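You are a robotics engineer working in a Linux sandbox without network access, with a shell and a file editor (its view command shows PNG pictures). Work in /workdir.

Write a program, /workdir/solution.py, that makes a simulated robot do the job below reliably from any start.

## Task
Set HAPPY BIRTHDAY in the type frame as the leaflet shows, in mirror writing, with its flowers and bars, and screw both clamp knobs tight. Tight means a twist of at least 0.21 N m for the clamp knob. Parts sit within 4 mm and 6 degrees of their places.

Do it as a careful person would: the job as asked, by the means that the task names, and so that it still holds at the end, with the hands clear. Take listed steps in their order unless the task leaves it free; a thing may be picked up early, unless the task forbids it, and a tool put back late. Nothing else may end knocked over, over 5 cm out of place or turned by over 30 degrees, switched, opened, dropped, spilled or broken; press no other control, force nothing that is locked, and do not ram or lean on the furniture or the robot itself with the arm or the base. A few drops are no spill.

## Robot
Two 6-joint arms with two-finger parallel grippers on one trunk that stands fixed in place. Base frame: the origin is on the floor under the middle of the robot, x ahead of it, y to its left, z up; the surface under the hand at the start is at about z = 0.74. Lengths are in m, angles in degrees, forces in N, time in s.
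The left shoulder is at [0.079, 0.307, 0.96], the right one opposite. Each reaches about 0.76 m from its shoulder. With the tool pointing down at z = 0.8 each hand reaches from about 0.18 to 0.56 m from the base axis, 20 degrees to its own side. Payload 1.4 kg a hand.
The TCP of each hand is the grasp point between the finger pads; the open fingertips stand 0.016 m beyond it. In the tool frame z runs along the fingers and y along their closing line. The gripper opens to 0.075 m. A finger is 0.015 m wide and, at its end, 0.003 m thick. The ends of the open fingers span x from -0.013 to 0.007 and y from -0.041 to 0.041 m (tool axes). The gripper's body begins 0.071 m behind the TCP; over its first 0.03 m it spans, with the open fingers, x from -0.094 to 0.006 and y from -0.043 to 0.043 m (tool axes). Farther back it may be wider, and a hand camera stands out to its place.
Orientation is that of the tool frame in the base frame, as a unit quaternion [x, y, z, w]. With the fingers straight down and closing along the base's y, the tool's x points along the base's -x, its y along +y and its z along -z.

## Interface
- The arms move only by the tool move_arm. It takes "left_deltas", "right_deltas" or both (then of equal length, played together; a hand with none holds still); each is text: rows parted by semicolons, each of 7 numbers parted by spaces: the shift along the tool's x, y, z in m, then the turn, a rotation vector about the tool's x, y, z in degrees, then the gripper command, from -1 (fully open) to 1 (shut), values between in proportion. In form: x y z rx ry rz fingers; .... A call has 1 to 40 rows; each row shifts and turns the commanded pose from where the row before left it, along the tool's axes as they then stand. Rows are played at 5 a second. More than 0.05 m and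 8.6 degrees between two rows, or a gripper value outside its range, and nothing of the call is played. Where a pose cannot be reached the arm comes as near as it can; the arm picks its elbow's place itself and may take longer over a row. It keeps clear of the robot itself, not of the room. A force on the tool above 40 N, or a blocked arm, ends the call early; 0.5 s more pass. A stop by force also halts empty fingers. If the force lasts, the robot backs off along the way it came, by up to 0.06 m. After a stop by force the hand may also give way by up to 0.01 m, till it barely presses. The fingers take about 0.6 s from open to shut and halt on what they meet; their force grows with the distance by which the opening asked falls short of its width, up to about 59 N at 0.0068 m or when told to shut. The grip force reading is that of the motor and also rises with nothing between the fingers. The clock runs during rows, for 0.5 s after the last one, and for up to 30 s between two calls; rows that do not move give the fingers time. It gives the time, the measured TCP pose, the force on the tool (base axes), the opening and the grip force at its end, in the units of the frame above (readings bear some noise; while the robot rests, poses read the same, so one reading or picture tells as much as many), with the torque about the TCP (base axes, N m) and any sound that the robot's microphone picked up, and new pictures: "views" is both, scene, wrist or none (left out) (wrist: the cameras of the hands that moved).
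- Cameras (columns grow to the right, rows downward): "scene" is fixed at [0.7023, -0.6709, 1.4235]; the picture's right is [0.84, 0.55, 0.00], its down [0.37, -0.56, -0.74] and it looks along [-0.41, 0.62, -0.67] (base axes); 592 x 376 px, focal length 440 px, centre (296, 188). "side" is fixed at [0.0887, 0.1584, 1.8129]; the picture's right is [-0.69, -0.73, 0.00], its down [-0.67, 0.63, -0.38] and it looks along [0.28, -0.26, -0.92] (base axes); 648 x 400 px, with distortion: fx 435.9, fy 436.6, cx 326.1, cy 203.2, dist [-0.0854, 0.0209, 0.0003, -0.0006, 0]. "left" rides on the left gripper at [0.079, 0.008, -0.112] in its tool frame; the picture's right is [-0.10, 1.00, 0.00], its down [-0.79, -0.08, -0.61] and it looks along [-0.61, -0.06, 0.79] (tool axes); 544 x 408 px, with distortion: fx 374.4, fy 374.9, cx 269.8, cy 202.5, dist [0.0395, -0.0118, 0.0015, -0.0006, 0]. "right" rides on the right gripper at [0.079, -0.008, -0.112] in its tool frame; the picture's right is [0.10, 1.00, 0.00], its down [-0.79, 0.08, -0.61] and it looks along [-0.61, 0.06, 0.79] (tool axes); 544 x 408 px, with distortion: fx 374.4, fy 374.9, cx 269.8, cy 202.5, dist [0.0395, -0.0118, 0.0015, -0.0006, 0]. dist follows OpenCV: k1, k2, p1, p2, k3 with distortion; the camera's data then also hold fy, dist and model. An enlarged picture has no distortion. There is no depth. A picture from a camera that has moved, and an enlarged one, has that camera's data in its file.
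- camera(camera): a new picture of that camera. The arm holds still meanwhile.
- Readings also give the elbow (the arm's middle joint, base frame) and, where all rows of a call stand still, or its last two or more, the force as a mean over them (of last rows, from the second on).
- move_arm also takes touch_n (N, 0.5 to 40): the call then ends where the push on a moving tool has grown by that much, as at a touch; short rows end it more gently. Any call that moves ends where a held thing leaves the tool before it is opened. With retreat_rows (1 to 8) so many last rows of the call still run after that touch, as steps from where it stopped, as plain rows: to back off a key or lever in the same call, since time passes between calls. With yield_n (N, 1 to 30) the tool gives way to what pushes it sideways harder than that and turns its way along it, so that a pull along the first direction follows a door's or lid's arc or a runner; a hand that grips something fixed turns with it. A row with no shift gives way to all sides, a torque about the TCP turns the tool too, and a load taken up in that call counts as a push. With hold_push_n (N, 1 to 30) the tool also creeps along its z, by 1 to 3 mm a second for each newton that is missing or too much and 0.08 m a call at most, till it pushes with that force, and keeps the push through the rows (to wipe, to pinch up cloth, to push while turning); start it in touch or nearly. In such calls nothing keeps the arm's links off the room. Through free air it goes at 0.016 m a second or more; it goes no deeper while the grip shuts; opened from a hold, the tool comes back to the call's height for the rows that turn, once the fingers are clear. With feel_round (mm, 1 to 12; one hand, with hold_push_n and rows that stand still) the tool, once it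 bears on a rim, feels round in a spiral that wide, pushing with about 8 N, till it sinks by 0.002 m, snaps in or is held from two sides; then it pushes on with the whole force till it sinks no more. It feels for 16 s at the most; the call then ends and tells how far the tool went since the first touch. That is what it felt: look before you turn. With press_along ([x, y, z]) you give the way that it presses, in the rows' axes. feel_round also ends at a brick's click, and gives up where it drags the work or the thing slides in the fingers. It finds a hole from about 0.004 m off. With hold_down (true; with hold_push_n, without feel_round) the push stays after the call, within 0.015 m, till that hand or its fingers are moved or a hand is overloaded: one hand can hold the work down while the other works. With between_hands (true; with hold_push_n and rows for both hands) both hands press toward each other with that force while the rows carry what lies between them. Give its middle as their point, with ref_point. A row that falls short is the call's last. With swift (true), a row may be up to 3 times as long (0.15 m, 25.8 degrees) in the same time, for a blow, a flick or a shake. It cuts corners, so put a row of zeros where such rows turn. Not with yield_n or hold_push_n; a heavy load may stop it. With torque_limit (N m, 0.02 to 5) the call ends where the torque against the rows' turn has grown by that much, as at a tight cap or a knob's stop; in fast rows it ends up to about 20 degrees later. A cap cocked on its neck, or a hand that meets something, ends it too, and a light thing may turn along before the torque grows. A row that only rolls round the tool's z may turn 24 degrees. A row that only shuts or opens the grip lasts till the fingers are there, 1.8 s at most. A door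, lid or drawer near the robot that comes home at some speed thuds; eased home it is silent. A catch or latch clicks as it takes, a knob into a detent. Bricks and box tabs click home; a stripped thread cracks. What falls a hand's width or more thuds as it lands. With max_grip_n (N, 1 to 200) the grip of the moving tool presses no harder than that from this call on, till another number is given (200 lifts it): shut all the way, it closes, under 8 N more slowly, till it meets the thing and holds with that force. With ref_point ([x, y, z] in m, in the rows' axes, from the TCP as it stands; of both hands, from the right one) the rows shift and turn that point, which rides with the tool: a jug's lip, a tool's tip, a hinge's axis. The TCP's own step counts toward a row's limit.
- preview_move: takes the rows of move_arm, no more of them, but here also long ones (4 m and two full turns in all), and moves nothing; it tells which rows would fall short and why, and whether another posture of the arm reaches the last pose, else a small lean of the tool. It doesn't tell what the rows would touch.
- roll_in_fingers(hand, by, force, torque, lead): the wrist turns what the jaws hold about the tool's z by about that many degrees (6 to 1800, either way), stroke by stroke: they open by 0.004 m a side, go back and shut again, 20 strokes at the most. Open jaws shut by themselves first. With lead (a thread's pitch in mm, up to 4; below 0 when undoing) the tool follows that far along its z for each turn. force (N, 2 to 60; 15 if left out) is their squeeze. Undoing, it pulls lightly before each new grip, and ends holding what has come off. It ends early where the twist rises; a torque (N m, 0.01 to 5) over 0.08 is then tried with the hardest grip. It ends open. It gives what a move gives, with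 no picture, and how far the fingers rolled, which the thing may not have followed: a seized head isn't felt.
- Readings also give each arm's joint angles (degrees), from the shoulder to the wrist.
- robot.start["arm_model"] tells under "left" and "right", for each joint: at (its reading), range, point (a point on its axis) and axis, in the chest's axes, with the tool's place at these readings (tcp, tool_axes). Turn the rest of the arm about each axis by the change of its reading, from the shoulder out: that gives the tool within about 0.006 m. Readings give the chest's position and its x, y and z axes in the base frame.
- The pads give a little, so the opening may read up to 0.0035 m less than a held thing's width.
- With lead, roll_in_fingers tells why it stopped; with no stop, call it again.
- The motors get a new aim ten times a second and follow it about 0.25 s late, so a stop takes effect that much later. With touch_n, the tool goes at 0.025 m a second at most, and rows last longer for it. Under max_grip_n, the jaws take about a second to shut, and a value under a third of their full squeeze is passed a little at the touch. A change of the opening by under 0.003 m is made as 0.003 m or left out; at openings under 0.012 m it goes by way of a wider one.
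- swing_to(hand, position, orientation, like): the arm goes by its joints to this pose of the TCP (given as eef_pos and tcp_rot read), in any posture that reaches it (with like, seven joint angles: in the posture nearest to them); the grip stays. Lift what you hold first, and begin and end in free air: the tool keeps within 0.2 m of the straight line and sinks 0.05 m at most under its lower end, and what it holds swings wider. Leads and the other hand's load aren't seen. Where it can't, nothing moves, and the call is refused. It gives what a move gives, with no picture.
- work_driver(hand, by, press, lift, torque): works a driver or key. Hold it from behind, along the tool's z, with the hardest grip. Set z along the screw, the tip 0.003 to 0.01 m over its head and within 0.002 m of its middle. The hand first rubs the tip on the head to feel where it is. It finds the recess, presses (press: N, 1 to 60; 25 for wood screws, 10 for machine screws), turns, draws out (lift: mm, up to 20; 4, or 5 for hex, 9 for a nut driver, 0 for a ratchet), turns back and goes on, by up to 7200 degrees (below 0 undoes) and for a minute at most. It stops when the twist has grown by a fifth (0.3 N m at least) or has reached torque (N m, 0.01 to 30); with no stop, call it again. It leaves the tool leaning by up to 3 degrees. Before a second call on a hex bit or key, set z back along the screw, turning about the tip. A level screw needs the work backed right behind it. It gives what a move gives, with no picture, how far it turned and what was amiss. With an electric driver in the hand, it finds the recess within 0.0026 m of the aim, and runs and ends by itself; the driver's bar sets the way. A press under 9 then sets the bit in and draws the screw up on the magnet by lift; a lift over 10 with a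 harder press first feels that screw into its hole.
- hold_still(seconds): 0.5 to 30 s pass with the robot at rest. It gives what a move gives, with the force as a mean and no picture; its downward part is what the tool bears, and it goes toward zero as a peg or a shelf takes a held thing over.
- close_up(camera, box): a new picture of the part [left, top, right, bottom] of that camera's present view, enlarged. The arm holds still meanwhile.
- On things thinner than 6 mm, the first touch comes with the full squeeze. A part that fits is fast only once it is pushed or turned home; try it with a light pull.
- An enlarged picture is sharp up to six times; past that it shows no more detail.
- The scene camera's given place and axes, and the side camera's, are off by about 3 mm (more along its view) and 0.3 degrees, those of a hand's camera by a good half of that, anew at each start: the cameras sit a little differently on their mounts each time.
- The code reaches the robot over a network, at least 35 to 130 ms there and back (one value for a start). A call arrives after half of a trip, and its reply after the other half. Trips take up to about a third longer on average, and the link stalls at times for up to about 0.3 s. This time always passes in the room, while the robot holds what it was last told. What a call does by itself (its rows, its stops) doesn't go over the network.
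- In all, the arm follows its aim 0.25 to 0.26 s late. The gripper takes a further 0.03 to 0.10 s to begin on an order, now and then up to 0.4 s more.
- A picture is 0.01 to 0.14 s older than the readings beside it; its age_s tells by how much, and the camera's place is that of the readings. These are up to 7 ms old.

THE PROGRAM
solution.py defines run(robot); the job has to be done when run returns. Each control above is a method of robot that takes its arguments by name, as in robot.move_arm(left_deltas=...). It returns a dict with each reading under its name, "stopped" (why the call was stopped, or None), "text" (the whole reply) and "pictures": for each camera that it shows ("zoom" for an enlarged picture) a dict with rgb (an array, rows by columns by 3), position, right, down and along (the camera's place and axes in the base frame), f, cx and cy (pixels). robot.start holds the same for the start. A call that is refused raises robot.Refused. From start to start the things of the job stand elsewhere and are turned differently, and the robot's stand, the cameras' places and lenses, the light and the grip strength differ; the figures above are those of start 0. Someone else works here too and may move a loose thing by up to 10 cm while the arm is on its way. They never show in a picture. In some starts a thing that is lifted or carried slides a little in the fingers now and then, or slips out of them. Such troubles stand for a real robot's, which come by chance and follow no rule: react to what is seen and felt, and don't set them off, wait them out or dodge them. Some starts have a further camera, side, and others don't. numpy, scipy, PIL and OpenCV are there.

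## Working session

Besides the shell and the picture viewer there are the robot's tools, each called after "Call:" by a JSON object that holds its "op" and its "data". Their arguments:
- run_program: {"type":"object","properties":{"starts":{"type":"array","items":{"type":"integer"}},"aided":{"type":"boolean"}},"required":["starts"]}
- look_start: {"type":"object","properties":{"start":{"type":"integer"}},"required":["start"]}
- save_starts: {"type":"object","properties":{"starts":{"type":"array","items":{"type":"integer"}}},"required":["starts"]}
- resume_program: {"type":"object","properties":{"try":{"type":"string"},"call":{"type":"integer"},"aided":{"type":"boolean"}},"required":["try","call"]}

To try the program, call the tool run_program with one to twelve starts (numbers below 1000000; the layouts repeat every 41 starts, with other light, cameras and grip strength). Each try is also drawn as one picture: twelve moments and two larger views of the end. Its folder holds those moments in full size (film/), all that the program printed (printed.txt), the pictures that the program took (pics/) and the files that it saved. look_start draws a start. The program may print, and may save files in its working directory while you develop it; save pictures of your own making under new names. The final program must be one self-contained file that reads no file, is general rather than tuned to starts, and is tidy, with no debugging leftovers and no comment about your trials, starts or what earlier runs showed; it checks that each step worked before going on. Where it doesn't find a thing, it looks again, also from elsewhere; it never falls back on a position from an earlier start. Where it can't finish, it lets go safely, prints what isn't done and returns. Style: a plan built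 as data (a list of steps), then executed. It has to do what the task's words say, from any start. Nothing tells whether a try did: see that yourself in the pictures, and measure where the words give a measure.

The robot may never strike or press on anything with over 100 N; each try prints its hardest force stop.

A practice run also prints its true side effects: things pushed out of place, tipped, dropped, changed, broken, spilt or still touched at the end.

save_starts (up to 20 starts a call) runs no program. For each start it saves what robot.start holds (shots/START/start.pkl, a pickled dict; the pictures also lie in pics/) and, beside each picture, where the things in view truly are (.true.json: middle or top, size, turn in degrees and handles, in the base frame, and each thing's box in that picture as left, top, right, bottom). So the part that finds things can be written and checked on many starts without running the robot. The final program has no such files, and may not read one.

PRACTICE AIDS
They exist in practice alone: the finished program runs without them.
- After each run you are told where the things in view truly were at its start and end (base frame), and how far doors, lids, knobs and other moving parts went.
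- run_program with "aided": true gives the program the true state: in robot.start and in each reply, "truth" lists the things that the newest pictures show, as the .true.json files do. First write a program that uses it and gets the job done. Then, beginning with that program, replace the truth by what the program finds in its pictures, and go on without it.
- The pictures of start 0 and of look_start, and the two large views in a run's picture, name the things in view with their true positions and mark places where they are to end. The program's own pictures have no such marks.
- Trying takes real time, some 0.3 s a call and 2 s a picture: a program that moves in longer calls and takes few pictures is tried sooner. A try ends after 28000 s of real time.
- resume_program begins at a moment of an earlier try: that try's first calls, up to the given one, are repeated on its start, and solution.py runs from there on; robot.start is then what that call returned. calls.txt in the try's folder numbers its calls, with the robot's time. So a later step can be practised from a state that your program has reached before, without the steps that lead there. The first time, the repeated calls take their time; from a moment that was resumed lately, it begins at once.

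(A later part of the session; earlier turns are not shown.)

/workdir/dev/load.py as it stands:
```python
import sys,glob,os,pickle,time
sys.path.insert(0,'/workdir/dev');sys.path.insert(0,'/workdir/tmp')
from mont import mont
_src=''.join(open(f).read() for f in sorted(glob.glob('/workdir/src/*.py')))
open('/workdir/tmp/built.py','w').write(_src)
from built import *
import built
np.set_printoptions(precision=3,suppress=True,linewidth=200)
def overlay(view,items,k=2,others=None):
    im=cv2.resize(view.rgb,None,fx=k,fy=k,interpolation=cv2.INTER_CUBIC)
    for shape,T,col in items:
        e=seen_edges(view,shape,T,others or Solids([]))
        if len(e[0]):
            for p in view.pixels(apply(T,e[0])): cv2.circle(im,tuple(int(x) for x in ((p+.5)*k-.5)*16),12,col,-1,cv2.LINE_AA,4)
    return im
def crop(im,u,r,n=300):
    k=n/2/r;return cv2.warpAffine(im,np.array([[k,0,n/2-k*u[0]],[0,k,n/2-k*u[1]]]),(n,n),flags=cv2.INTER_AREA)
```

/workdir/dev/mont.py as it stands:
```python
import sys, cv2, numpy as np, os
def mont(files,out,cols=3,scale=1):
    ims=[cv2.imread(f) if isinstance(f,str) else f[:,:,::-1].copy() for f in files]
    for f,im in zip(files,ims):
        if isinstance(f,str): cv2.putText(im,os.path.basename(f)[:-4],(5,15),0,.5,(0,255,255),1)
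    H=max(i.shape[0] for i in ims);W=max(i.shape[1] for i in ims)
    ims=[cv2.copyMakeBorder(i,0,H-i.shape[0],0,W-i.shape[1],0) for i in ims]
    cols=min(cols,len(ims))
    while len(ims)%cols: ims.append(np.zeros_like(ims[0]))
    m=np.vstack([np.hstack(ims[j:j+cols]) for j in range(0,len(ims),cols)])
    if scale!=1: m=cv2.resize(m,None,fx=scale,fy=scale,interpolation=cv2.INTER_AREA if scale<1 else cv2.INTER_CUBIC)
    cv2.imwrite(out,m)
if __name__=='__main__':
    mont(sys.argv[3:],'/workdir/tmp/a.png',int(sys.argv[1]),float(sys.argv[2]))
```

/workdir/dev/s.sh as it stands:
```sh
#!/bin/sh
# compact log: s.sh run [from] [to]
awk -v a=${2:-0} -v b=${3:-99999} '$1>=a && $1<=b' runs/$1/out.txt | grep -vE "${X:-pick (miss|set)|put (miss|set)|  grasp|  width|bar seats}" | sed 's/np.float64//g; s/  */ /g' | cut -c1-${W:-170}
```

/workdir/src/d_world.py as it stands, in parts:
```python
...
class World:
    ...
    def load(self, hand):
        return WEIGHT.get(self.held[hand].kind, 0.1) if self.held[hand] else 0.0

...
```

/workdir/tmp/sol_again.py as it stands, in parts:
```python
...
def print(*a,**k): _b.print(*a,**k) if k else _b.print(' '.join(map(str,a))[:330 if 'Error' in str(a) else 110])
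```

```bash
cd /workdir; for s in 0 7 8 9; do echo "--- $s"; grep -E "TROUBLE|proof|STOPPED|REFUSED|inspected" runs/026_start$s/out.txt | sed 's/np.float64//g; s/  */ /g' | cut -c1-260; done
```

```text
--- 0
 68 144 inspected 1.9494325682939927e-05 [ 0. -0.6 -0.2 0. 0.1 0. ]
 197 345 inspected 0.00020259756296934703 [0.3 2.1 0. 0. 0. 0. ]
 262 450 inspected 0.0008247875471061854 [-2.8 0.4 -0. 0. -0. -1.2]
 319 547 inspected 9.067080480587228e-05 [-0.1 1.9 0. -0. -0. 0.3]
 404 675 inspected 0.0016032513081812366 [-0. -0. 0. 0. 0. -0.]
 511 851 inspected 0.0017459145284855777 [-0.8 -0.4 -0.1 -0. -0. 0.1]
 721 1386 proof [('*', (-0.0), (1.6), (-0.1))] ['bar', 'H']
 721 1386 TROUBLE check the forme the bar is not in its place
 732 1413 proof [('*', (-0.0), (1.7), (-0.1))] ['bar', 'H']
 732 1413 TROUBLE check the forme the bar is not in its place
 742 1436 proof [('*', (-0.1), (1.8), (0.0))] ['bar', 'H']
 742 1436 TROUBLE check the forme the bar is not in its place
 753 1460 proof [('*', (-0.0), (1.8), (0.0))] ['bar', 'H']
 753 1460 TROUBLE check the forme the bar is not in its place
 764 1488 proof [('*', (-0.0), (2.0), (-0.0))] ['bar', 'H']
 764 1488 TROUBLE check the forme the bar is not in its place
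 775 1515 proof [('*', (0.3), (1.9), (-0.1))] ['bar', 'H']
 775 1515 TROUBLE check the forme the bar is not in its place
 786 1542 proof [('*', (0.0), (1.8), (0.1))] ['bar', 'H']
 786 1542 TROUBLE check the forme the bar is not in its place
--- 7
 69 139 inspected -0.00011405261627374548 [-0.1 -0.2 -0.1 -0. 0. -0. ]
 117 209 inspected 0.0009279669061444682 [ 0.1 1.2 -0. -0. 0. -0.1]
 229 388 inspected 0.0006668241284355173 [ 0.1 0.6 0. 0. 0. -0.8]
 272 452 inspected -0.00013312732674497594 [-1.9 0.2 -0. -0. 0. -0.6]
 344 559 inspected -1.4376600979352193e-05 [-0. 0.2 0. -0. -0. -0.2]
 401 649 TROUBLE set T of BIRTHDAY the T does not get to its place
 478 772 TROUBLE set D of BIRTHDAY the D is not where it was
 582 933 inspected 0.001499932499892595 [-0.9 0.4 -0. 0. 0. 0.2]
 816 1484 proof [] ['H', 'P', 'P', 'bar', 'Y', 'A']
 816 1484 TROUBLE check the forme the H is not in its place
 828 1521 proof [('*', (-0.2), (1.7), (0.1))] ['H', 'P', 'P', 'bar', 'Y', 'A']
 828 1521 TROUBLE check the forme the H is not in its place
 839 1551 proof [] ['P', 'bar', 'A']
 839 1551 TROUBLE check the forme the A is not in its place
 850 1583 proof [] ['P', 'bar']
 850 1583 TROUBLE check the forme the P is not in its place
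 861 1615 proof [] ['P', 'bar']
 861 1615 TROUBLE check the forme the P is not in its place
 872 1640 proof [] ['bar']
 872 1640 TROUBLE check the forme the bar is not in its place
 884 1675 proof [] ['bar']
 884 1675 TROUBLE check the forme the bar is not in its place
--- 8
 80 184 inspected -0.00013862748568157536 [-0.4 0.5 -0.1 0. 0. 0.1]
 171 316 TROUBLE set P of *HAPPY* the P is not where it was
 281 496 inspected -0.00025238710025168344 [-4.7 0.1 -0.1 -0. -0. -0.4]
 366 629 inspected 0.0006204970884372361 [ 0.2 2.8 0. -0. -0. 0.2]
 440 744 inspected 0.0005367672896054929 [ 0.1 1.2 0. -0. 0. 0.2]
 464 786 inspected 0.0013239644321731197 [-0. 0.5 -0. -0. 0. -0.1]
 503 843 TROUBLE lay the clamp bar the fingers did not close on the clamp
 518 862 TROUBLE lay the clamp bar the fingers did not close on the clamp
 550 914 inspected -0.0006500515301116122 [-0.8 -0.4 -0. -0. 0. -0.1]
 758 1430 proof [] ['bar', 'H', 'P', 'Y']
 758 1430 TROUBLE check the forme the bar is not in its place
 769 1457 proof [] ['bar', 'H', 'P', 'Y']
 769 1457 TROUBLE check the forme the bar is not in its place
 780 1481 proof [] ['bar', 'Y']
 780 1481 TROUBLE check the forme the bar is not in its place
 790 1502 proof [] ['bar', 'Y']
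 790 1502 TROUBLE check the forme the bar is not in its place
 800 1524 proof [] ['bar']
 800 1524 TROUBLE check the forme the bar is not in its place
 810 1543 proof [] ['bar']
 810 1543 TROUBLE check the forme the bar is not in its place
 821 1570 proof [] ['bar']
 821 1570 TROUBLE check the forme the bar is not in its place
--- 9
 63 125 inspected -0.00026051892767522435 [-0.6 0.1 0. -0. -0. -0.3]
 243 403 inspected -0.0007685751989530143 [-2.3 -0.1 -0.1 -0. -0. 0.3]
 294 487 inspected 0.0011885114096456227 [ 0.3 2.5 0. 0. 0. -0. ]
 318 519 inspected 9.335290562925268e-05 [ 0. -0. -0. 0. 0. 0.]
 401 655 inspected -0.0005512150793990298 [-0.3 2.2 0. -0. 0. -2.5]
 523 842 inspected -0.00028707794026545507 [-0.6 -0.3 -0. -0. 0. 0. ]
 759 1384 proof [] ['I', 'bar', 'H', 'P', 'Y', 'P']
 759 1384 TROUBLE check the forme the P is not in its place
 769 1406 proof [] ['I', 'bar', 'H', 'P', 'Y']
 769 1406 TROUBLE check the forme the P is not in its place
 779 1431 proof [] ['I', 'bar', 'H']
 779 1431 TROUBLE check the forme the I is not in its place
 789 1452 proof [('*', (0.1), (1.5), (-0.0))] ['I', 'bar']
 789 1452 TROUBLE check the forme the I is not in its place
 800 1481 proof [] ['I', 'bar']
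 800 1481 TROUBLE check the forme the I is not in its place
 811 1511 proof [] ['I', 'bar']
 811 1511 TROUBLE check the forme the I is not in its place
 821 1530 proof [('*', (0.1), (1.7), (-0.0))] ['I', 'bar']
 821 1530 TROUBLE check the forme the I is not in its place
```

View /workdir/runs/026_start0/film.png

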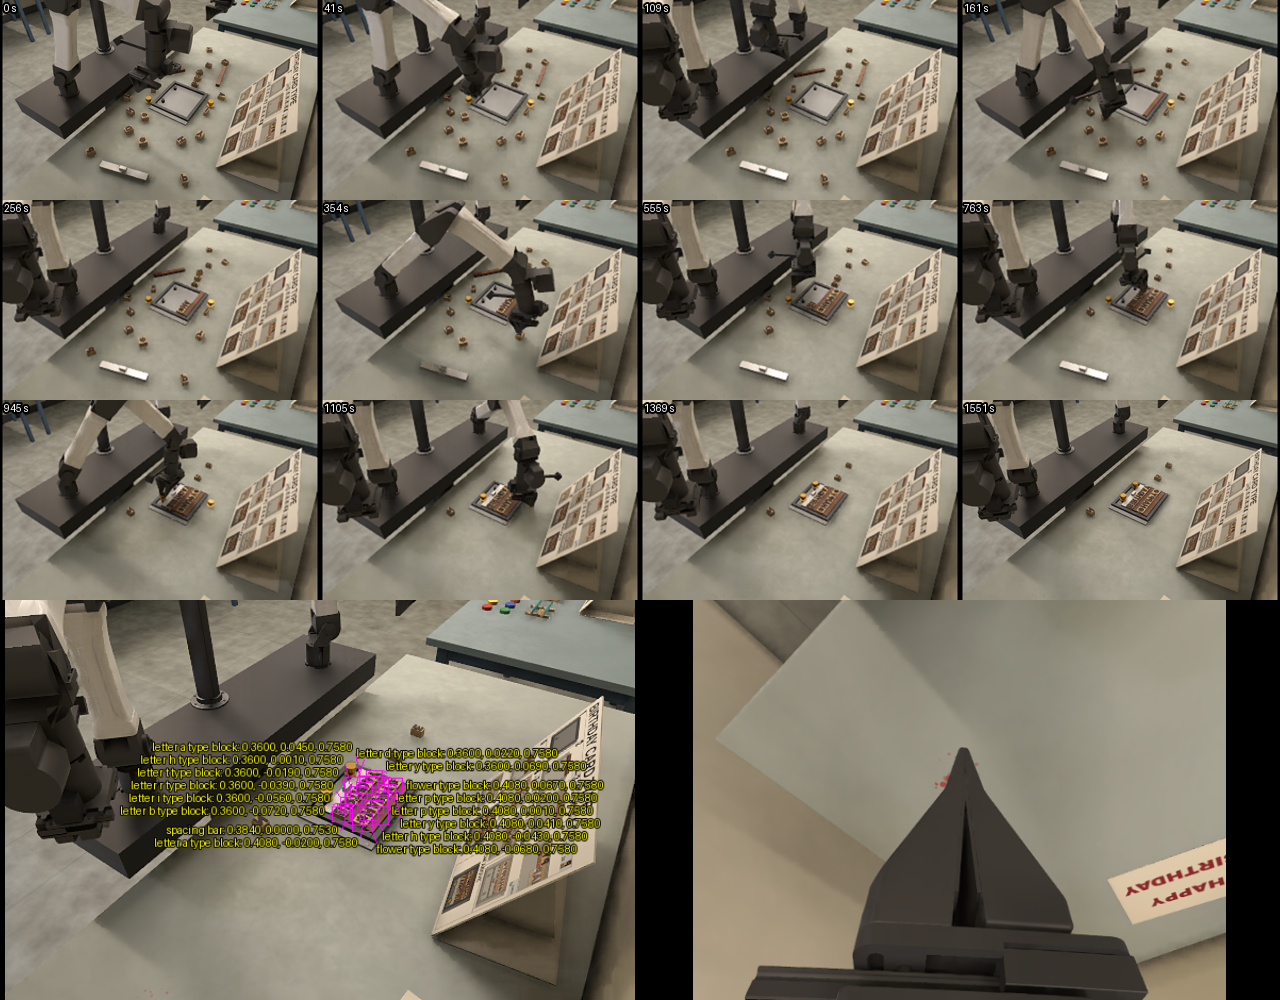

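```bash
cd /workdir; ls runs/026_start9 | grep -E "^o07[45]"; python3 dev/mont.py 2 0.6 $(ls runs/026_start9/o07[45]*.jpg | tail -4); cat dev/again.py dev/replay.py | head -70
```

```text
o0753.jpg
o0755.jpg
o0757.jpg
o0759.jpg
"""replay a logged run with the present solution.py (or the run's own with -o); output goes to tmp/again"""
import sys,os,pickle,shutil,cv2,glob
class End(BaseException): pass
class Fake:
    replaying=True
    class Refused(Exception): pass
    def __init__(s,d,upto=1e9):
        s.files=sorted(glob.glob(d+'/pics/*.png'),key=lambda f:int(os.path.basename(f).split('_')[0]))
        s.f=open(d+'/log.pkl','rb');s.start=s.fat(pickle.load(s.f));s.k=0;s.upto=upto
    def fat(s,r):
        for name,p in r.get('pictures',{}).items():
            f=next(f for f in s.files if f.endswith('_'+name+'.png'));s.files.remove(f)
            if p['rgb'] is None: p['rgb']=cv2.imread(f)[...,::-1].copy()
        return r
    def __getattr__(s,name):
        def call(**kw):
            if s.k>=s.upto: raise End('upto')
            try: n,k,r=pickle.load(s.f)
            except EOFError: raise End('end of log')
            s.k+=1
            if n!=name or set(k)!=set(kw): raise End('call %d differs: %s %s'%(s.k,n,name))
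            if 'refused' in r: raise s.Refused(r['refused'])
            return s.fat(r)
        return call
def again(d,upto=1e9,own=True,patch=None,pics=True):
    d=os.path.abspath(d);src=d+'/solution.py' if own else '/workdir/solution.py'
    shutil.rmtree('/workdir/tmp/again',ignore_errors=True);os.makedirs('/workdir/tmp/again');shutil.copy(src,'/workdir/tmp/sol_again.py')
    sys.path.insert(0,'/workdir/tmp');sys.modules.pop('sol_again',None);import importlib;importlib.invalidate_caches();import sol_again as S
    os.chdir('/workdir/tmp/again');jobs=[]
    init=S.Typesetter.__init__
    def ini(self,robot): init(self,robot);jobs.append(self)
    S.Typesetter.__init__=ini
    if not pics: S.Typesetter.look=S._look
    if patch: patch(S)
    try: S.run(Fake(d,upto))
    except End as e: print('replay:',e)
    os.chdir('/workdir')
    return S,jobs[0]
if __name__=='__main__': again(sys.argv[1],own='-n' not in sys.argv)
from load import *
from truth import truth
def read_log(d):
    f=open(d+'/log.pkl','rb');start=pickle.load(f);calls=[]
    while True:
        try: calls.append(pickle.load(f))
        except Exception: break
    return start,calls
class Fake:
    class Refused(Exception): pass
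    def __init__(s,d):
        s.start,s.calls=read_log(d);s.k=0
    def next(s,name):
        n,kw,r=s.calls[s.k];assert n==name,(n,name,s.k);s.k+=1;return r
    def close_up(s,**kw): return s.next('close_up')
    def camera(s,**kw): return s.next('camera')
def survey_replay(d,hook=None,upto=None):
    """feed the logged readings and pictures to a new job"""
    rb=Fake(d);job=Typesetter(rb);afar=False
    while rb.k<(upto or len(rb.calls)):
        n,kw,r=rb.calls[rb.k]
        if n=='camera' and kw['camera'] in SIDE:
            seen=job.look(job.arms[kw['camera']])
            if job.world.frame is not None and not job.world.easel.bodies:
                m,T=find_leaflet(job.arms[kw['camera']].view,job.world.frame.T)
                if m>.5: job.world.easel=EASEL.at(T);print('easel',m,T[:2,3],heading(T))
            if hook: hook(job,kw['camera'],seen)
        else:
            rb.k+=1
            for h,a in job.arms.items():
                if h+'_deltas' in kw or kw.get('hand')==h: a.read(r)
```

View /workdir/tmp/a.png

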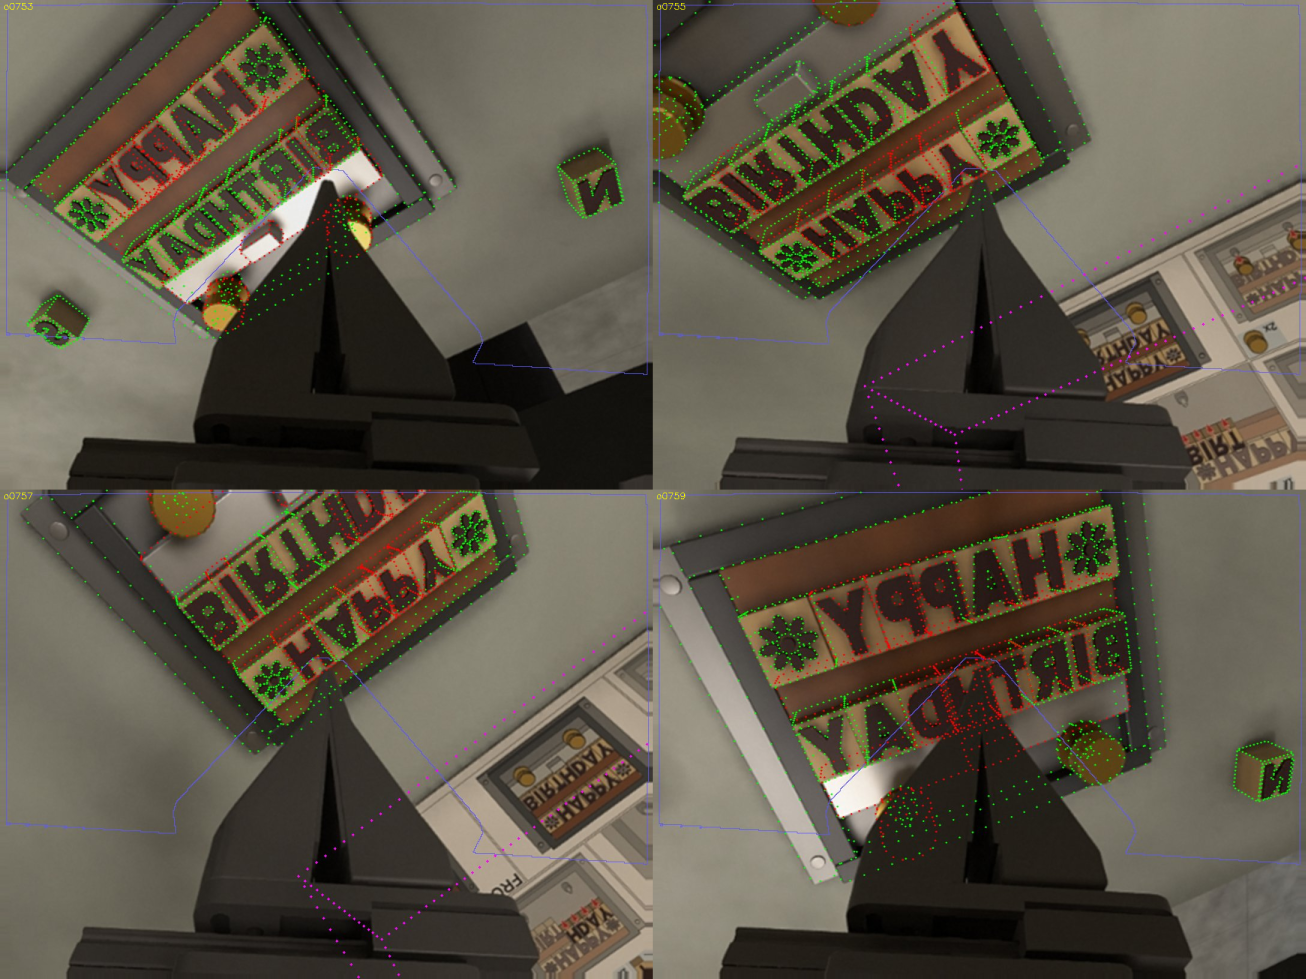

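```bash
cd /workdir; X=xxxx W=220 sh dev/s.sh 026_start8 490 552; echo; X=xxxx W=200 sh dev/s.sh 026_start7 385 405
```

```text
 492 826 lies True [-0.1 1.4 0. -0. -0. 0.3]
 492 826 == close up the second row
 492 826 short [(0.1), (0.1), (0.2), (0.3), (0.1), (0.3), (0.1), (0.1)]
 492 826 == lay the clamp bar
 492 826 move clamp right cost 18.5 relay rough [ 0.17 -0.115] [-0. -9.996 32.333] [ 0. 0.574 -0.819] 0.0417
 498 837 pick miss True [ 0.3 0. 2. -0.1 0.4 -0.4]
 501 841 pick set [ 0.2 -0.4 1.1 -0.4 0. 0.1]
 502 842 width 0.0 0.0237 42.2
 503 843 TROUBLE lay the clamp bar the fingers did not close on the clamp
 508 849 scan {} 0
 508 849 move clamp right cost 18.8 relay rough [ 0.171 -0.115] [-0. -9.996 32.333] [ 0. 0.574 -0.819] 0.0417
 512 855 pick miss True [-1.2 -1.8 1.9 -0.5 0.3 -0. ]
 516 860 pick set [-1.2 -1. 1.3 -0.5 0.1 -0. ]
 517 861 width 0.0 0.0237 30.7
 518 862 TROUBLE lay the clamp bar the fingers did not close on the clamp
 523 869 scan {'clamp': 1} 0
 525 872 scan {'clamp': 1} 0
 527 876 scan {'clamp': 1} 0
 529 880 scan {} 0
 529 880 move clamp left cost 2.6 direct [0.263 0.051] [-0. -1. 35.8] [ 0. 0. -1.] 0.0417
 534 891 pick miss True [-0.1 0.1 -0.6 0.3 0.1 -0.2]
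 534 891 pick set [-0.1 0.1 -0.6 0.3 0.1 -0.2]
 535 892 width 0.0234 0.0237 60.2
 537 894 grasp [(array([-1.2, -0.6, 0.6, 0.2, -0.7, -0.3]), 0.89), (array([-1.4, -0.7, 0.9, 0.2, -0.8, -0.3]), 0.89)]
 539 897 grasp [(array([-0.7, -1.1, -0.3, 0.4, -0.9, -0.1]), 0.91), (array([-0.8, -1.1, -0.4, 0.6, -1.1, -0.1]), 0.9)]
 541 899 grasp [(array([-0.8, 0.1, -0.1, 0.2, -0.9, -0.2]), 0.92), (array([-0.9, 0.2, -0.1, 0.4, -1. , -0.2]), 0.93)]
 541 899 put miss [ 0.8 1.2 -1. 0.2 -0.1 0.1]
 541 899 put set [ 0.8 1.2 -1. 0.2 -0.1 0.1]
 543 901 grasp [(array([-1.2, -0.7, 0.7, 0.2, -0.8, -0.2]), 0.91), (array([-1.4, -0.6, 1. , 0.4, -0.9, -0.1]), 0.91)]
 543 901 put miss [ 1.8 0. -0.9 -0.1 -0.1 0.2]
 544 903 put set [-0.5 0.1 -0.3 -0.1 0.4 0.2]
 545 907 put down [-1.5 3.1 2.8 0.6 0.1 0.1]
 548 911 lies True [-0.9 -0.5 -0. -0. -0. -0.1]
 550 914 inspected -0.0006500515301116122 [-0.8 -0.4 -0. -0. 0. -0.1]
 550 914 == start knob 1 on its stud
 550 914 move knob right cost 5.9 direct [ 0.336 -0.31 ] [ 1. 0. 30.] [ 0. 0. -1.] 0.043

 390 633 pick miss True [ 1.2 -1.3 -0.5 -0.1 0.2 -0.1]
 390 633 pick set [ 1.2 -1.3 -0.5 -0.1 0.2 -0.1]
 391 634 width 0.0289 0.0299 56.3
 393 637 grasp [(array([-0.7, 0.3, -0.1, 0.1, 0.5, -0. ]), 0.81), (array([-1. , 0.3, 0.7, 0.2, 1.4, -0.1]), 0.81)]
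 395 640 grasp [(array([-0.7, 0.2, -0.2, 0. , 0.4, -0. ]), 0.79), (array([-0.9, 0.3, 0.4, 0.1, 1.2, 0. ]), 0.82)]
 397 643 grasp [(array([-0.8, 0.2, -0.1, 0. , 0.3, 0. ]), 0.85), (array([-1.2, 0.2, 0.7, 0.1, 0.8, 0. ]), 0.85)]
 397 643 put miss [-2.2 -1.8 13.1 0.1 0.3 -0.1]
 401 649 put set [-0.6 0.1 12.6 -0.1 0.4 0. ]
 401 649 TROUBLE set T of BIRTHDAY the T does not get to its place
```

```bash
cd /workdir; ls runs/026_start8 | grep -E "^o0(49|50|51|52)"; ls runs/026_start7 | grep -E "^o0(39|40)"; python3 dev/mont.py 3 0.45 runs/026_start8/o0496.jpg runs/026_start8/o0498.jpg runs/026_start8/o0508.jpg runs/026_start8/o0512.jpg runs/026_start7/o0395.jpg runs/026_start7/o0397.jpg; cat tmp/lg.py | head -30
```

```text
o0492.jpg
o0496.jpg
o0498.jpg
o0508.jpg
o0510.jpg
o0512.jpg
o0523.jpg
o0525.jpg
o0527.jpg
o0529.jpg
o0390.jpg
o0393.jpg
o0395.jpg
o0397.jpg
o0407.jpg
o0409.jpg
import pickle,sys
d=sys.argv[1];a,b=int(sys.argv[2]),int(sys.argv[3])
f=open(d+'/log.pkl','rb');pickle.load(f);n=0
while n<b:
    try: name,kw,r=pickle.load(f)
    except EOFError: break
    n+=1
    if n>=a:
        h=next((k[:-7] for k in kw if k.endswith('_deltas')),kw.get('hand',kw.get('camera')))
        rows=kw.get(str(h)+'_deltas','')
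        print(n,name,h,rows.count(';')+1,rows[-10:],{k:v for k,v in kw.items() if not k.endswith('deltas') and k not in('position','orientation','like')},*[r.get(k) for k in ('clock',h+'_grip_width',h+'_grip_force',h+'_contact_force',h+'_ft_torque','stopped')])
```

View /workdir/tmp/a.png

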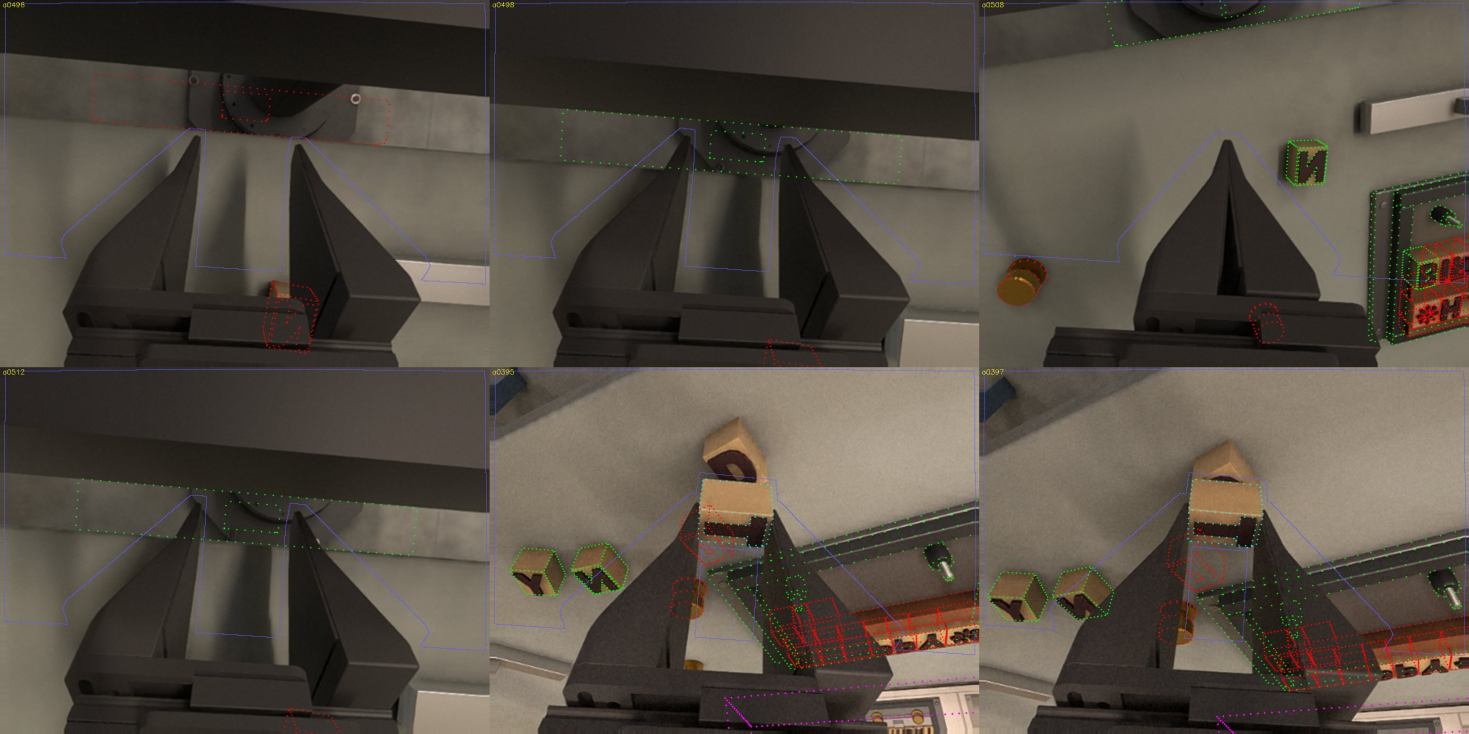

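```bash
cd /workdir; cat > tmp/far.py <<'E'
import json,glob,numpy as np
for s in range(20):
    th={}
    for f in glob.glob(f'shots/{s}/pics/*.true.json'):
        d=json.load(open(f))
        for t in (d['things'] if isinstance(d,dict) else d):
            c=t.get('centre') or t.get('middle') or t.get('top')
            th[(t['name'],round(c[0],3),round(c[1],3))]=t
    fr=[k for k in th if 'frame' in k[0] or 'chase' in k[0]]
    r={k:min(np.hypot(k[1]-.06,k[2]-y) for y in(.3,-.3)) for k in th}
    small=[k for k in th if any(w in k[0] for w in('block','bar','knob'))]
    print(s,fr,len(small),'minx %.3f'%min(k[1] for k in small),[(k[0].replace(' type block','').replace('letter ',''),k[1],k[2],round(r[k],3)) for k in sorted(small,key=lambda k:-r[k])[:5] if r[k]>.6])
E
python3 tmp/far.py | sed 's/np.float64//g'; ls shots/4/pics; grep -h "^.*frame \[" runs/02[3-6]*/out.txt | cut -c1-140
```

```text
0 [] 16 minx 0.173 []
1 [] 16 minx 0.241 []
2 [] 16 minx 0.249 []
3 [] 16 minx 0.291 [('flower', 0.607, -0.024, (0.613)), ('p', 0.671, -0.305, (0.611))]
4 [] 16 minx 0.383 [('y', 0.706, -0.012, (0.707)), ('r', 0.708, 0.068, (0.688))]
5 [] 16 minx 0.228 []
6 [] 16 minx 0.204 []
7 [] 16 minx 0.262 []
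8 [] 16 minx 0.208 []
9 [] 16 minx 0.229 []
10 [] 16 minx 0.381 [('r', 0.719, -0.014, (0.718))]
11 [] 16 minx 0.223 []
12 [] 16 minx 0.239 [('a', 0.709, 0.298, (0.649))]
13 [] 16 minx 0.278 [('d', 0.663, -0.178, (0.615))]
14 [] 16 minx 0.223 [('y', 0.583, -0.005, (0.6))]
15 [] 16 minx 0.229 []
16 [] 16 minx 0.277 []
17 [] 16 minx 0.327 [('d', 0.656, -0.093, (0.631)), ('r', 0.659, 0.121, (0.625)), ('h', 0.66, -0.229, (0.604))]
18 [] 16 minx 0.276 [('a', 0.703, 0.352, (0.645))]
19 [] 16 minx 0.284 [('flower', 0.747, -0.296, (0.687)), ('flower', 0.632, 0.095, (0.608))]
000_left.json
000_left.png
000_left.true.json
000_right.json
000_right.png
000_right.true.json
000_scene.json
000_scene.png
000_scene.true.json
000_side.json
000_side.png
000_side.true.json
  20    48 frame [ 0.576 -0.     0.74 ] easel [(np.float64(0.7157904531865084), array([ 0.767, -0.014]), np.float64(0.0))]
   8    14 frame [0.471 0.104 0.74 ] easel [(np.float64(0.708590438445712), array([0.688, 0.069]), np.float64(0.14180800172453925))]
  14    32 frame [ 0.466 -0.006  0.74 ] easel [(np.float64(0.7414068469945785), array([ 0.64 , -0.011]), np.float64(-0.02181661564992912))]
  22    56 frame [ 0.56  -0.051  0.74 ] easel [(np.float64(0.7494957585739557), array([0.765, 0.041]), np.float64(-0.15271630954950383))]
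   8    14 frame [0.368 0.007 0.74 ] easel [(np.float64(0.7149998598118735), array([ 0.594, -0.008]), np.float64(0.15271630954950383))]
   8    14 frame [0.411 0.098 0.74 ] easel [(np.float64(0.6852426673252151), array([0.621, 0.03 ]), np.float64(0.10908307824964561))]
   8    14 frame [0.47  0.103 0.74 ] easel [(np.float64(0.7091914636787006), array([0.687, 0.069]), np.float64(0.14180800172453925))]
  14    33 frame [ 0.466 -0.005  0.74 ] easel [(np.float64(0.7408519661928187), array([ 0.642, -0.013]), np.float64(-0.010908307824964561))]
   8    13 frame [0.369 0.006 0.74 ] easel [(np.float64(0.7233174356435543), array([ 0.594, -0.008]), np.float64(0.15271630954950383))]
  12    22 frame [0.482 0.051 0.74 ] easel [(np.float64(0.7126406199178816), array([0.697, 0.028]), np.float64(-0.1308996938995747))]
   8    14 frame [0.42  0.095 0.74 ] easel [(np.float64(0.6853014086684095), array([0.642, 0.014]), np.float64(0.14180800172453925))]
   8    13 frame [0.423 0.008 0.74 ] easel [(np.float64(0.7221576680944902), array([0.637, 0.046]), np.float64(0.021816615649929122))]
```

```bash
cd /workdir; X="  grasp|scan" W=200 sh dev/s.sh 023_start4 0 260 | head -120
```

```text
 0 0 == find the type frame
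 22 56 frame [ 0.56 -0.051 0.74 ] easel [((0.7494957585739557), array([0.765, 0.041]), (-0.15271630954950383))]
 22 56 == find the parts
 66 169 == fetch the parts behind the frame
 66 169 fetch Y [ 0.699 -0.016] ((17.94667468597247), 'right', array([-0.754, -0.133, -0.643]), (3.631944444444445))
 73 186 pick miss False [ 1.2 -2.5 1. 0.1 -0.1 -0.3]
 77 191 pick set [ 1.5 1.1 3.7 0.9 -0.2 0.6]
 78 193 width 0.0287 0.0319 52.1
 84 202 put miss [-3. 0.2 -0.7 0.4 0.5 0. ]
 88 207 put set [ 0.4 0.1 0.1 0.3 -0.4 0.1]
 89 209 put down [ 0.5 0.1 1. 0.4 0.1 -0.1]
 93 213 lies True [-0. -0.3 -0. 0.1 -0. 8.4]
 93 213 fetch R [0.702 0.065] ((16.37551250997526), 'left', array([-0.679, 0.355, -0.643]), 4.006944444444445)
 98 227 pick miss True [-0.1 1.4 0.5 0.3 0.1 -0.1]
 98 227 pick set [-0.1 1.4 0.5 0.3 0.1 -0.1]
 99 229 width 0.0343 0.03836914467321751 51.2
 105 238 put miss [-3.3 0.7 -3.1 0.3 0.7 0.2]
 107 241 put set [ 0.4 0.1 -1.1 -0.3 -0.3 -0. ]
 108 243 put down [ 3.1 -0.4 2.6 -0.3 -0.6 0.2]
 112 247 lies True [ 3.5 2.4 -0. 0. 0. -0.5]
 112 247 fetch bar [0.626 0.198] ((14.646554941165213), 'left', array([ 0.036, -0.205, -0.978]), 2.4722222222222223)
 116 258 pick miss False [-1.5 -0.7 -2.2 0.1 0.4 -0.2]
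 120 263 pick set [-1.8 0.3 -1.2 -1.1 0.7 -0.1]
 121 264 width 0.0171 0.022400000000000003 52.6
 127 272 put miss [ 0.6 0.2 0.9 0.1 -0.2 -0. ]
 127 272 put set [ 0.6 0.2 0.9 0.1 -0.2 -0. ]
 128 274 put down [ 0. 0.1 1.7 0. -0.1 -0. ]
 132 279 lies False [-0. 0. -0. -0. -0. -0.]
 134 282 fetch bar [0.675 0.191] ((29.28306717697813), 'left', array([-0.27 , -0.305, -0.913]), 4.831180555555555)
 138 288 pick miss False [-0.4 1.8 0.5 -0.1 0.3 0.3]
 140 291 pick set [ 1.2 -1.3 0.7 -0.1 -0.4 -0. ]
 141 292 width 0.0171 0.0244 52.2
 149 307 put miss [-0.1 0.6 0. -0.3 -0.3 0.3]
 149 307 put set [-0.1 0.6 0. -0.3 -0.3 0.3]
 150 309 put down [ 0.9 2.4 3.7 0.7 -0.2 -0.1]
 154 314 lies False [ 0. 0. -0. 0. -0. -0.]
 156 317 fetch knob [ 0.768 -0.335] ((30.819536034145603), 'right', array([ 0.799, 0. , -0.602]), 1.755625)
 161 330 pick miss False [ 1.3 -0. 1.4 -0. -0.4 0.1]
 165 336 TROUBLE fetch the parts behind the frame the hand does not get to the knob
 168 340 fetch knob [ 0.768 -0.335] ((30.819536034145603), 'right', array([ 0.799, 0. , -0.602]), 1.755625)
 172 344 pick miss False [ 1.6 -1.9 2.3 -0. -0.2 -0.3]
 176 350 TROUBLE fetch the parts behind the frame the hand does not get to the knob
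 179 354 fetch knob [ 0.768 -0.336] ((35.93028600443101), 'right', array([ 0.799, 0. , -0.602]), 1.755625)
 179 354 drag knob right [ 0.771 -0.336 0.763] [ 0.711 -0.336 0.763] [ 0.866 0. -0.5 ] [-0.5 0. -0.866]
 184 367 stroked [-0.2 -0.1 -9.7 -0. 0.2 -0.2]
 186 369 fetch knob [ 0.764 -0.336] ((17.0140874746297), 'right', array([ 0.775, -0.069, -0.629]), 3.3402777777777777)
 191 378 pick miss True [ 3.4 -0.2 7. 0. -1.5 -1.3]
 195 384 pick set [-2.2 0.5 -1.8 -0.4 -0.1 -0.4]
 196 385 width 0.0 0.0274 27.5
 197 387 TROUBLE fetch the parts behind the frame the fingers did not close on the knob
 200 390 == lay spacing bar 1
 200 390 bar seats [(7.604124340599707), (8.059906249373693), (11.08894279173242), (14.389703800849304)]
 200 390 move bar right cost 42.3 relay rough [0.425 0.328] [51.437 -2.017 18.051] [-0.754 0.133 -0.643] 0.038000000000000006
 206 404 pick miss False [ 1.2 1.6 4. 0.3 -0.4 -0.2]
 210 409 pick set [-0.4 -0.6 -1.4 -0.3 0. -0.3]
 211 410 width 0.0171 0.020000000000000004 52.0
 217 422 put miss [-1.5 0.1 -1.3 -0.3 0.2 -0.1]
 219 425 put set [-0.8 0.3 -0.9 -0.2 -0.4 0.1]
 220 427 put down [ 1.6 -1.4 1.7 -0.2 -0.3 0.1]
 224 431 lies False [ 0. 0. -0.1 0. -0. -0. ]
 224 431 move bar left cost 20.9 relay [0.501 0.275] [-1.794 0. 22.931] [ 0.174 0. -0.985] 0.036000000000000004
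 229 443 pick miss True [-1.9 -0.2 -0.1 -0. 0.2 -0.3]
 230 444 pick set [ 0.8 -0.2 -0.4 -0. -0.4 0. ]
 231 446 width 0.0171 0.018000000000000002 52.2
 237 454 put miss [-0.4 0.1 -0.9 0.1 -0.1 0. ]
 237 454 put set [-0.4 0.1 -0.9 0.1 -0.1 0. ]
 238 457 put down [ 0.3 0.1 1.4 0.1 0.1 -0.1]
 241 460 lies True [-0.2 -0.1 -0. -0. 0. -0. ]
 241 460 move bar right cost 14.4 direct [0.4 0.3] [-49.519 0. 19.899] [ 0.643 0. -0.766] 0.036000000000000004
 246 474 pick miss True [ 0.1 -5.4 -4. -0.7 0.2 -0.4]
 250 480 pick set [ 0.7 1.3 3.9 0.7 -0. 0.4]
 251 481 width 0.0168 0.018000000000000002 51.9
 257 490 put miss [-0.4 -1.4 -0.1 -0. 0.1 0. ]
 257 490 put set [-0.4 -1.4 -0.1 -0. 0.1 0. ]
 259 493 put miss [ 0.5 -1.1 1.7 -0.1 -0.1 -0. ]
 260 494 put set [-0.6 -0.7 0. -0.3 0.2 -0.2]
```

```bash
cd /workdir; X="  grasp|scan|pick miss|put miss|put set|pick set" W=170 sh dev/s.sh 023_start4 260 1000 | head -50; echo; X="  grasp|scan|pick miss|put miss|put set|pick set" W=170 sh dev/s.sh 023_start10 0 1000 | head -70
```

```text
 261 497 put down [ 0.4 4.3 3.6 0.7 -0.3 0.7]
 261 497 TROUBLE lay spacing bar 1 the bar does not go down into the frame
 271 512 put down [-0.5 2.2 0.8 0.1 0.1 0.2]
 274 515 lies True [-3.7 0.7 -0.1 0.1 0.1 -0. ]
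 274 515 bar seats [(7.416517081072081), (7.987717115991341), (11.049789152124562), (14.370238402077018)]
 274 515 move bar right cost 9.1 direct [ 0.597 -0.275] [-29.519 0. 19.899] [ 0.643 0. -0.766] 0.036000000000000004
 279 522 width 0.0168 0.018000000000000002 52.4
 294 544 put down [ 2.6 4.7 6.4 0.8 -0.8 0.7]
 294 544 TROUBLE lay spacing bar 1 the bar does not go down into the frame
 303 558 put down [-0.4 -0.3 1.2 0. 0.1 -0. ]
 307 562 lies True [-1.4 -1.2 -0.1 0. 0.1 0.2]
 307 562 bar seats [(7.4275256275714945), (7.9973821248764665), (11.058556020195855), (14.377620277132692)]
 307 562 move bar right cost 9.1 direct [ 0.624 -0.226] [-29.519 0. 19.899] [ 0.643 0. -0.766] 0.036000000000000004
 312 569 width 0.0168 0.018000000000000002 51.8
 321 583 put down [ 1.1 4.3 5.3 0.8 -0.6 0.5]
 321 583 TROUBLE lay spacing bar 1 the bar does not go down into the frame
 330 597 put down [ 0.6 0.3 1.1 -0.1 -0. 0.2]
 334 601 lies True [-0.1 -0.1 -0.1 0.1 0.1 0.1]
 334 601 bar seats [(7.4257762656003665), (7.994090809876899), (11.055694858829018), (14.375250148672782)]
 334 601 move bar right cost 9.3 direct [ 0.625 -0.225] [-9.519 0. 19.899] [ 0.643 0. -0.766] 0.036000000000000004
 339 608 width 0.0168 0.018000000000000002 51.8
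 351 626 put down [ 3.3 4.5 6.5 0.9 -1. 0.8]
 351 626 TROUBLE lay spacing bar 1 the bar does not go down into the frame
 364 644 put down [ 1.6 -0.1 11.1 0.2 -0.4 -0.4]
 368 649 lies False [-0. -0. 0. -0. -0. -0.]
 370 653 locate bar [ 0.606 -0.332 0.749] 0.67 [0.94]
 372 660 locate bar [ 0.552 -0.38 0.749] 0.75 [0.93 0.87]
 374 664 locate bar [ 0.558 -0.374 0.749] 0.73 [0.92 0.8 0.73]
 376 669 locate bar [ 0.558 -0.38 0.749] 0.73 [0.95 0.8 0.7 nan]
 378 673 locate bar [ 0.558 -0.38 0.749] 0.74 [0.95 0.8 0.7 nan 0.81]
 380 677 locate bar [ 0.48 -0.434 0.77 ] 0.53 [ nan nan nan 0.92 nan nan]
 382 682 locate bar [ 0.492 -0.434 0.749] 0.4 [ nan nan nan 0.67 nan nan nan]
 384 685 locate bar [ 0.552 -0.374 0.756] 0.36 [0.76 0.87 0.63 0.55 0.54 0. nan nan]
 384 685 located bar True [ 0.511 -0.431 0.747] [0. 0. 1.] -131 ([1630, 1630, 1629, 1629, 1628, 1628], 1634)
 384 685 bar seats [(7.351350855927526), (7.94532236175902), (11.017636882729025), (14.346339071232123)]
 384 685 move bar right cost 7.4 direct [ 0.507 -0.431] [-23.763 0. 22.583] [ 0.174 -0. -0.985] 0.036000000000000004
 389 702 width 0.0168 0.018000000000000002 51.9
 400 719 put down [ 3.7 3.8 6.5 0.6 -0.9 0.2]
 400 719 TROUBLE lay spacing bar 1 the bar does not go down into the frame
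 409 736 put down [ 4.2 -1. 1.5 -0. -1.1 -0.1]
 413 740 lies True [ 4.3 -1.3 -0. -0. 0. -0.1]
 413 740 bar seats [(7.343592528326098), (7.941799194073275), (11.015473193160686), (14.345051366546521)]
 413 740 move bar right cost 7.5 direct [ 0.529 -0.426] [-23.763 0. 22.583] [ 0.174 -0. -0.985] 0.036000000000000004
 418 746 width 0.0171 0.018000000000000002 51.6
 428 765 put down [ 1.5 3.4 3.7 0.6 -0.4 -0.1]
 428 765 TROUBLE lay spacing bar 1 the bar does not go down into the frame
 438 783 put down [-1.4 0. 1.7 -0.4 0.5 0.3]
 442 787 lies True [-2. -2.2 -0. -0. 0.1 0.4]
 442 787 bar seats [(7.351093301052623), (7.946302029029921), (11.018949366740866), (14.34766346071722)]
 442 787 move bar right cost 7.4 direct [ 0.523 -0.377] [-23.763 0. 22.583] [ 0.174 -0. -0.985] 0.036000000000000004

 0 0 == find the type frame
 20 48 frame [ 0.576 -0. 0.74 ] easel [((0.7157904531865084), array([ 0.767, -0.014]), (0.0))]
 20 48 == find the parts
 60 156 == fetch the parts behind the frame
 60 156 fetch R [ 0.731 -0.015] None
 60 156 drag R right [ 0.733 -0.013 0.76 ] [ 0.691 -0.055 0.76 ] [ 0.75 0.433 -0.5 ] [-0.625 0.217 -0.75 ]
 68 177 stroked [ -0.9 0.2 -10.4 -0. 0.3 -0.1]
 72 186 fetch R [ 0.729 -0.017] None
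 72 186 drag R right [ 0.731 -0.015 0.76 ] [ 0.689 -0.058 0.76 ] [ 0.612 0.612 -0.5 ] [-0.66 0.047 -0.75 ]
 77 201 stroked [-0. 0.4 -9.2 0. 0.1 0. ]
 81 208 fetch R [ 0.726 -0.022] None
 81 208 drag R right [ 0.728 -0.019 0.76 ] [ 0.698 -0.071 0.76 ] [ 0.612 0.612 -0.5 ] [-0.66 0.047 -0.75 ]
 86 220 stroked [-0.2 -0.2 -8.8 0. 0. -0.1]
 90 226 fetch R [ 0.725 -0.025] None
 90 226 drag R right [ 0.727 -0.022 0.76 ] [ 0.697 -0.074 0.76 ] [ 0.612 0.612 -0.5 ] [-0.66 0.047 -0.75 ]
 95 237 stroked [ 0.4 0.6 -7.4 -0. 0.1 -0.1]
 99 247 fetch R [ 0.723 -0.029] None
 99 247 drag R right [ 0.725 -0.026 0.76 ] [ 0.695 -0.078 0.76 ] [ 0.866 0. -0.5 ] [0.433 0.5 0.75 ]
 104 259 stroked [-0.8 0.7 -9.7 0. -0.1 0.1]
 110 273 fetch R [ 0.722 -0.033] None
 110 273 drag R right [ 0.723 -0.03 0.76 ] [ 0.693 -0.082 0.76 ] [ 0.866 0. -0.5 ] [0.433 0.5 0.75 ]
 115 288 stroked [-0.8 -0.1 -8.3 0.1 -0. -0.2]
 119 294 fetch R [ 0.719 -0.037] None
 119 294 drag R right [ 0.721 -0.034 0.76 ] [ 0.691 -0.086 0.76 ] [ 0.75 0.433 -0.5 ] [-0.625 0.217 -0.75 ]
 124 309 stroked [-0.7 0.2 -8.6 0.2 0.2 -0.1]
 128 315 fetch R [ 0.718 -0.041] ((34.46876533384329), 'right', array([-0.674, -0.388, -0.629]), (7.293055555555555))
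 134 325 width 0.0288 0.0363 49.9
 145 340 put down [ 2.7 1.2 7.4 0.4 -0.7 -0.1]
 149 345 lies True [ 9.2 -1. 0. 0. 0. 20.2]
 149 345 fetch bar [0.781 0.288] None
 149 345 drag bar left [0.784 0.288 0.755] [0.724 0.288 0.755] [ 0.866 0. -0.5 ] [-0.433 0.5 -0.75 ]
 155 363 stroked [-0.7 -3. -9.3 -0.2 0. -0.4]
 163 380 fetch bar [0.625 0.221] ((12.989687079568919), 'left', array([-0.676, -0.246, -0.695]), 4.100277777777778)
 168 388 width 0.0171 0.022000000000000002 50.0
 179 406 put down [-0.4 0.8 0.8 0.5 0.5 -0.1]
 183 411 lies False [-0. 0. 0.1 0. 0. 0. ]
 187 419 fetch bar [0.777 0.287] ((27.006376521731685), 'left', array([-0.754, -0.133, -0.643]), 3.5902777777777777)
 194 430 width 0.0173 0.020000000000000004 50.0
 202 442 put down [ 0.9 0.1 1.5 0.1 -0.3 0. ]
 206 446 lies False [ 0. -0. 0. 0. -0. -0.]
 208 450 == lay spacing bar 1
 208 450 bar seats [(19.194439805565523), (14.994542471321175), (16.78712647431946), (18.930783573270414)]
 208 450 move bar right cost 12.0 direct [0.448 0.15 ] [-49.519 0. 19.899] [ 0.643 0. -0.766] 0.036000000000000004
 216 467 width 0.0171 0.018000000000000002 50.1
 225 480 put down [ 0.5 4.4 2.8 0.8 -0.4 0.6]
 225 480 TROUBLE lay spacing bar 1 the bar does not go down into the frame
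 234 493 put down [ 0.3 -0.1 0.4 -0. 0.1 -0.1]
 238 498 lies True [ 0.5 -0.8 -0.1 0. -0. -0. ]
 238 498 bar seats [(19.216064543335825), (15.012261430108126), (16.804427067855865), (18.94534252624769)]
 238 498 move bar right cost 11.0 direct [0.45 0.024] [-49.519 0. 19.899] [ 0.643 0. -0.766] 0.036000000000000004
 243 504 width 0.0169 0.018000000000000002 50.3
 253 518 put down [ 0. 4. 2.8 0.8 -0.3 0.5]
 253 518 TROUBLE lay spacing bar 1 the bar does not go down into the frame
 266 536 put down [ 0.4 -0. 0.8 0.1 -0.1 -0.1]
 269 538 lies True [-2.2 -1.1 -0.1 -0. -0. -0.1]
 269 538 bar seats [(19.343691517083766), (15.074128664677787), (16.856882309979458), (18.981753317082052)]
 269 538 move bar right cost 11.1 direct [0.448 0.124] [-49.519 0. 19.899] [ 0.643 0. -0.766] 0.036000000000000004
 277 549 TROUBLE lay spacing bar 1 the hand does not get to the bar
 280 552 bar seats [(19.31968793431271), (15.066845508329358), (16.85164092560497), (18.979587488821025)]
 280 552 move bar right cost 11.1 direct [0.449 0.124] [-49.519 0. 19.899] [ 0.643 0. -0.766] 0.036000000000000004
 289 564 width 0.0166 0.018000000000000002 50.0
 299 579 put down [-0.7 4.3 2.8 0.9 -0.3 0.4]
 299 579 TROUBLE lay spacing bar 1 the bar does not go down into the frame
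 312 596 put down [0. 0.1 1.2 0.1 0. 0.1]
 316 600 lies True [-0. -1.4 -0.1 0. -0. 0.1]
 316 600 bar seats [(19.345715748486356), (15.080221683291661), (16.861705189430882), (18.986795623163204)]
 316 600 move bar right cost 11.1 direct [0.45 0.124] [-49.519 0. 19.899] [ 0.643 0. -0.766] 0.036000000000000004
 325 611 width 0.0169 0.018000000000000002 49.9
 336 626 put down [ 0.8 3.7 2.3 0.5 -0.6 0.4]
 336 626 TROUBLE lay spacing bar 1 the bar does not go down into the frame
```

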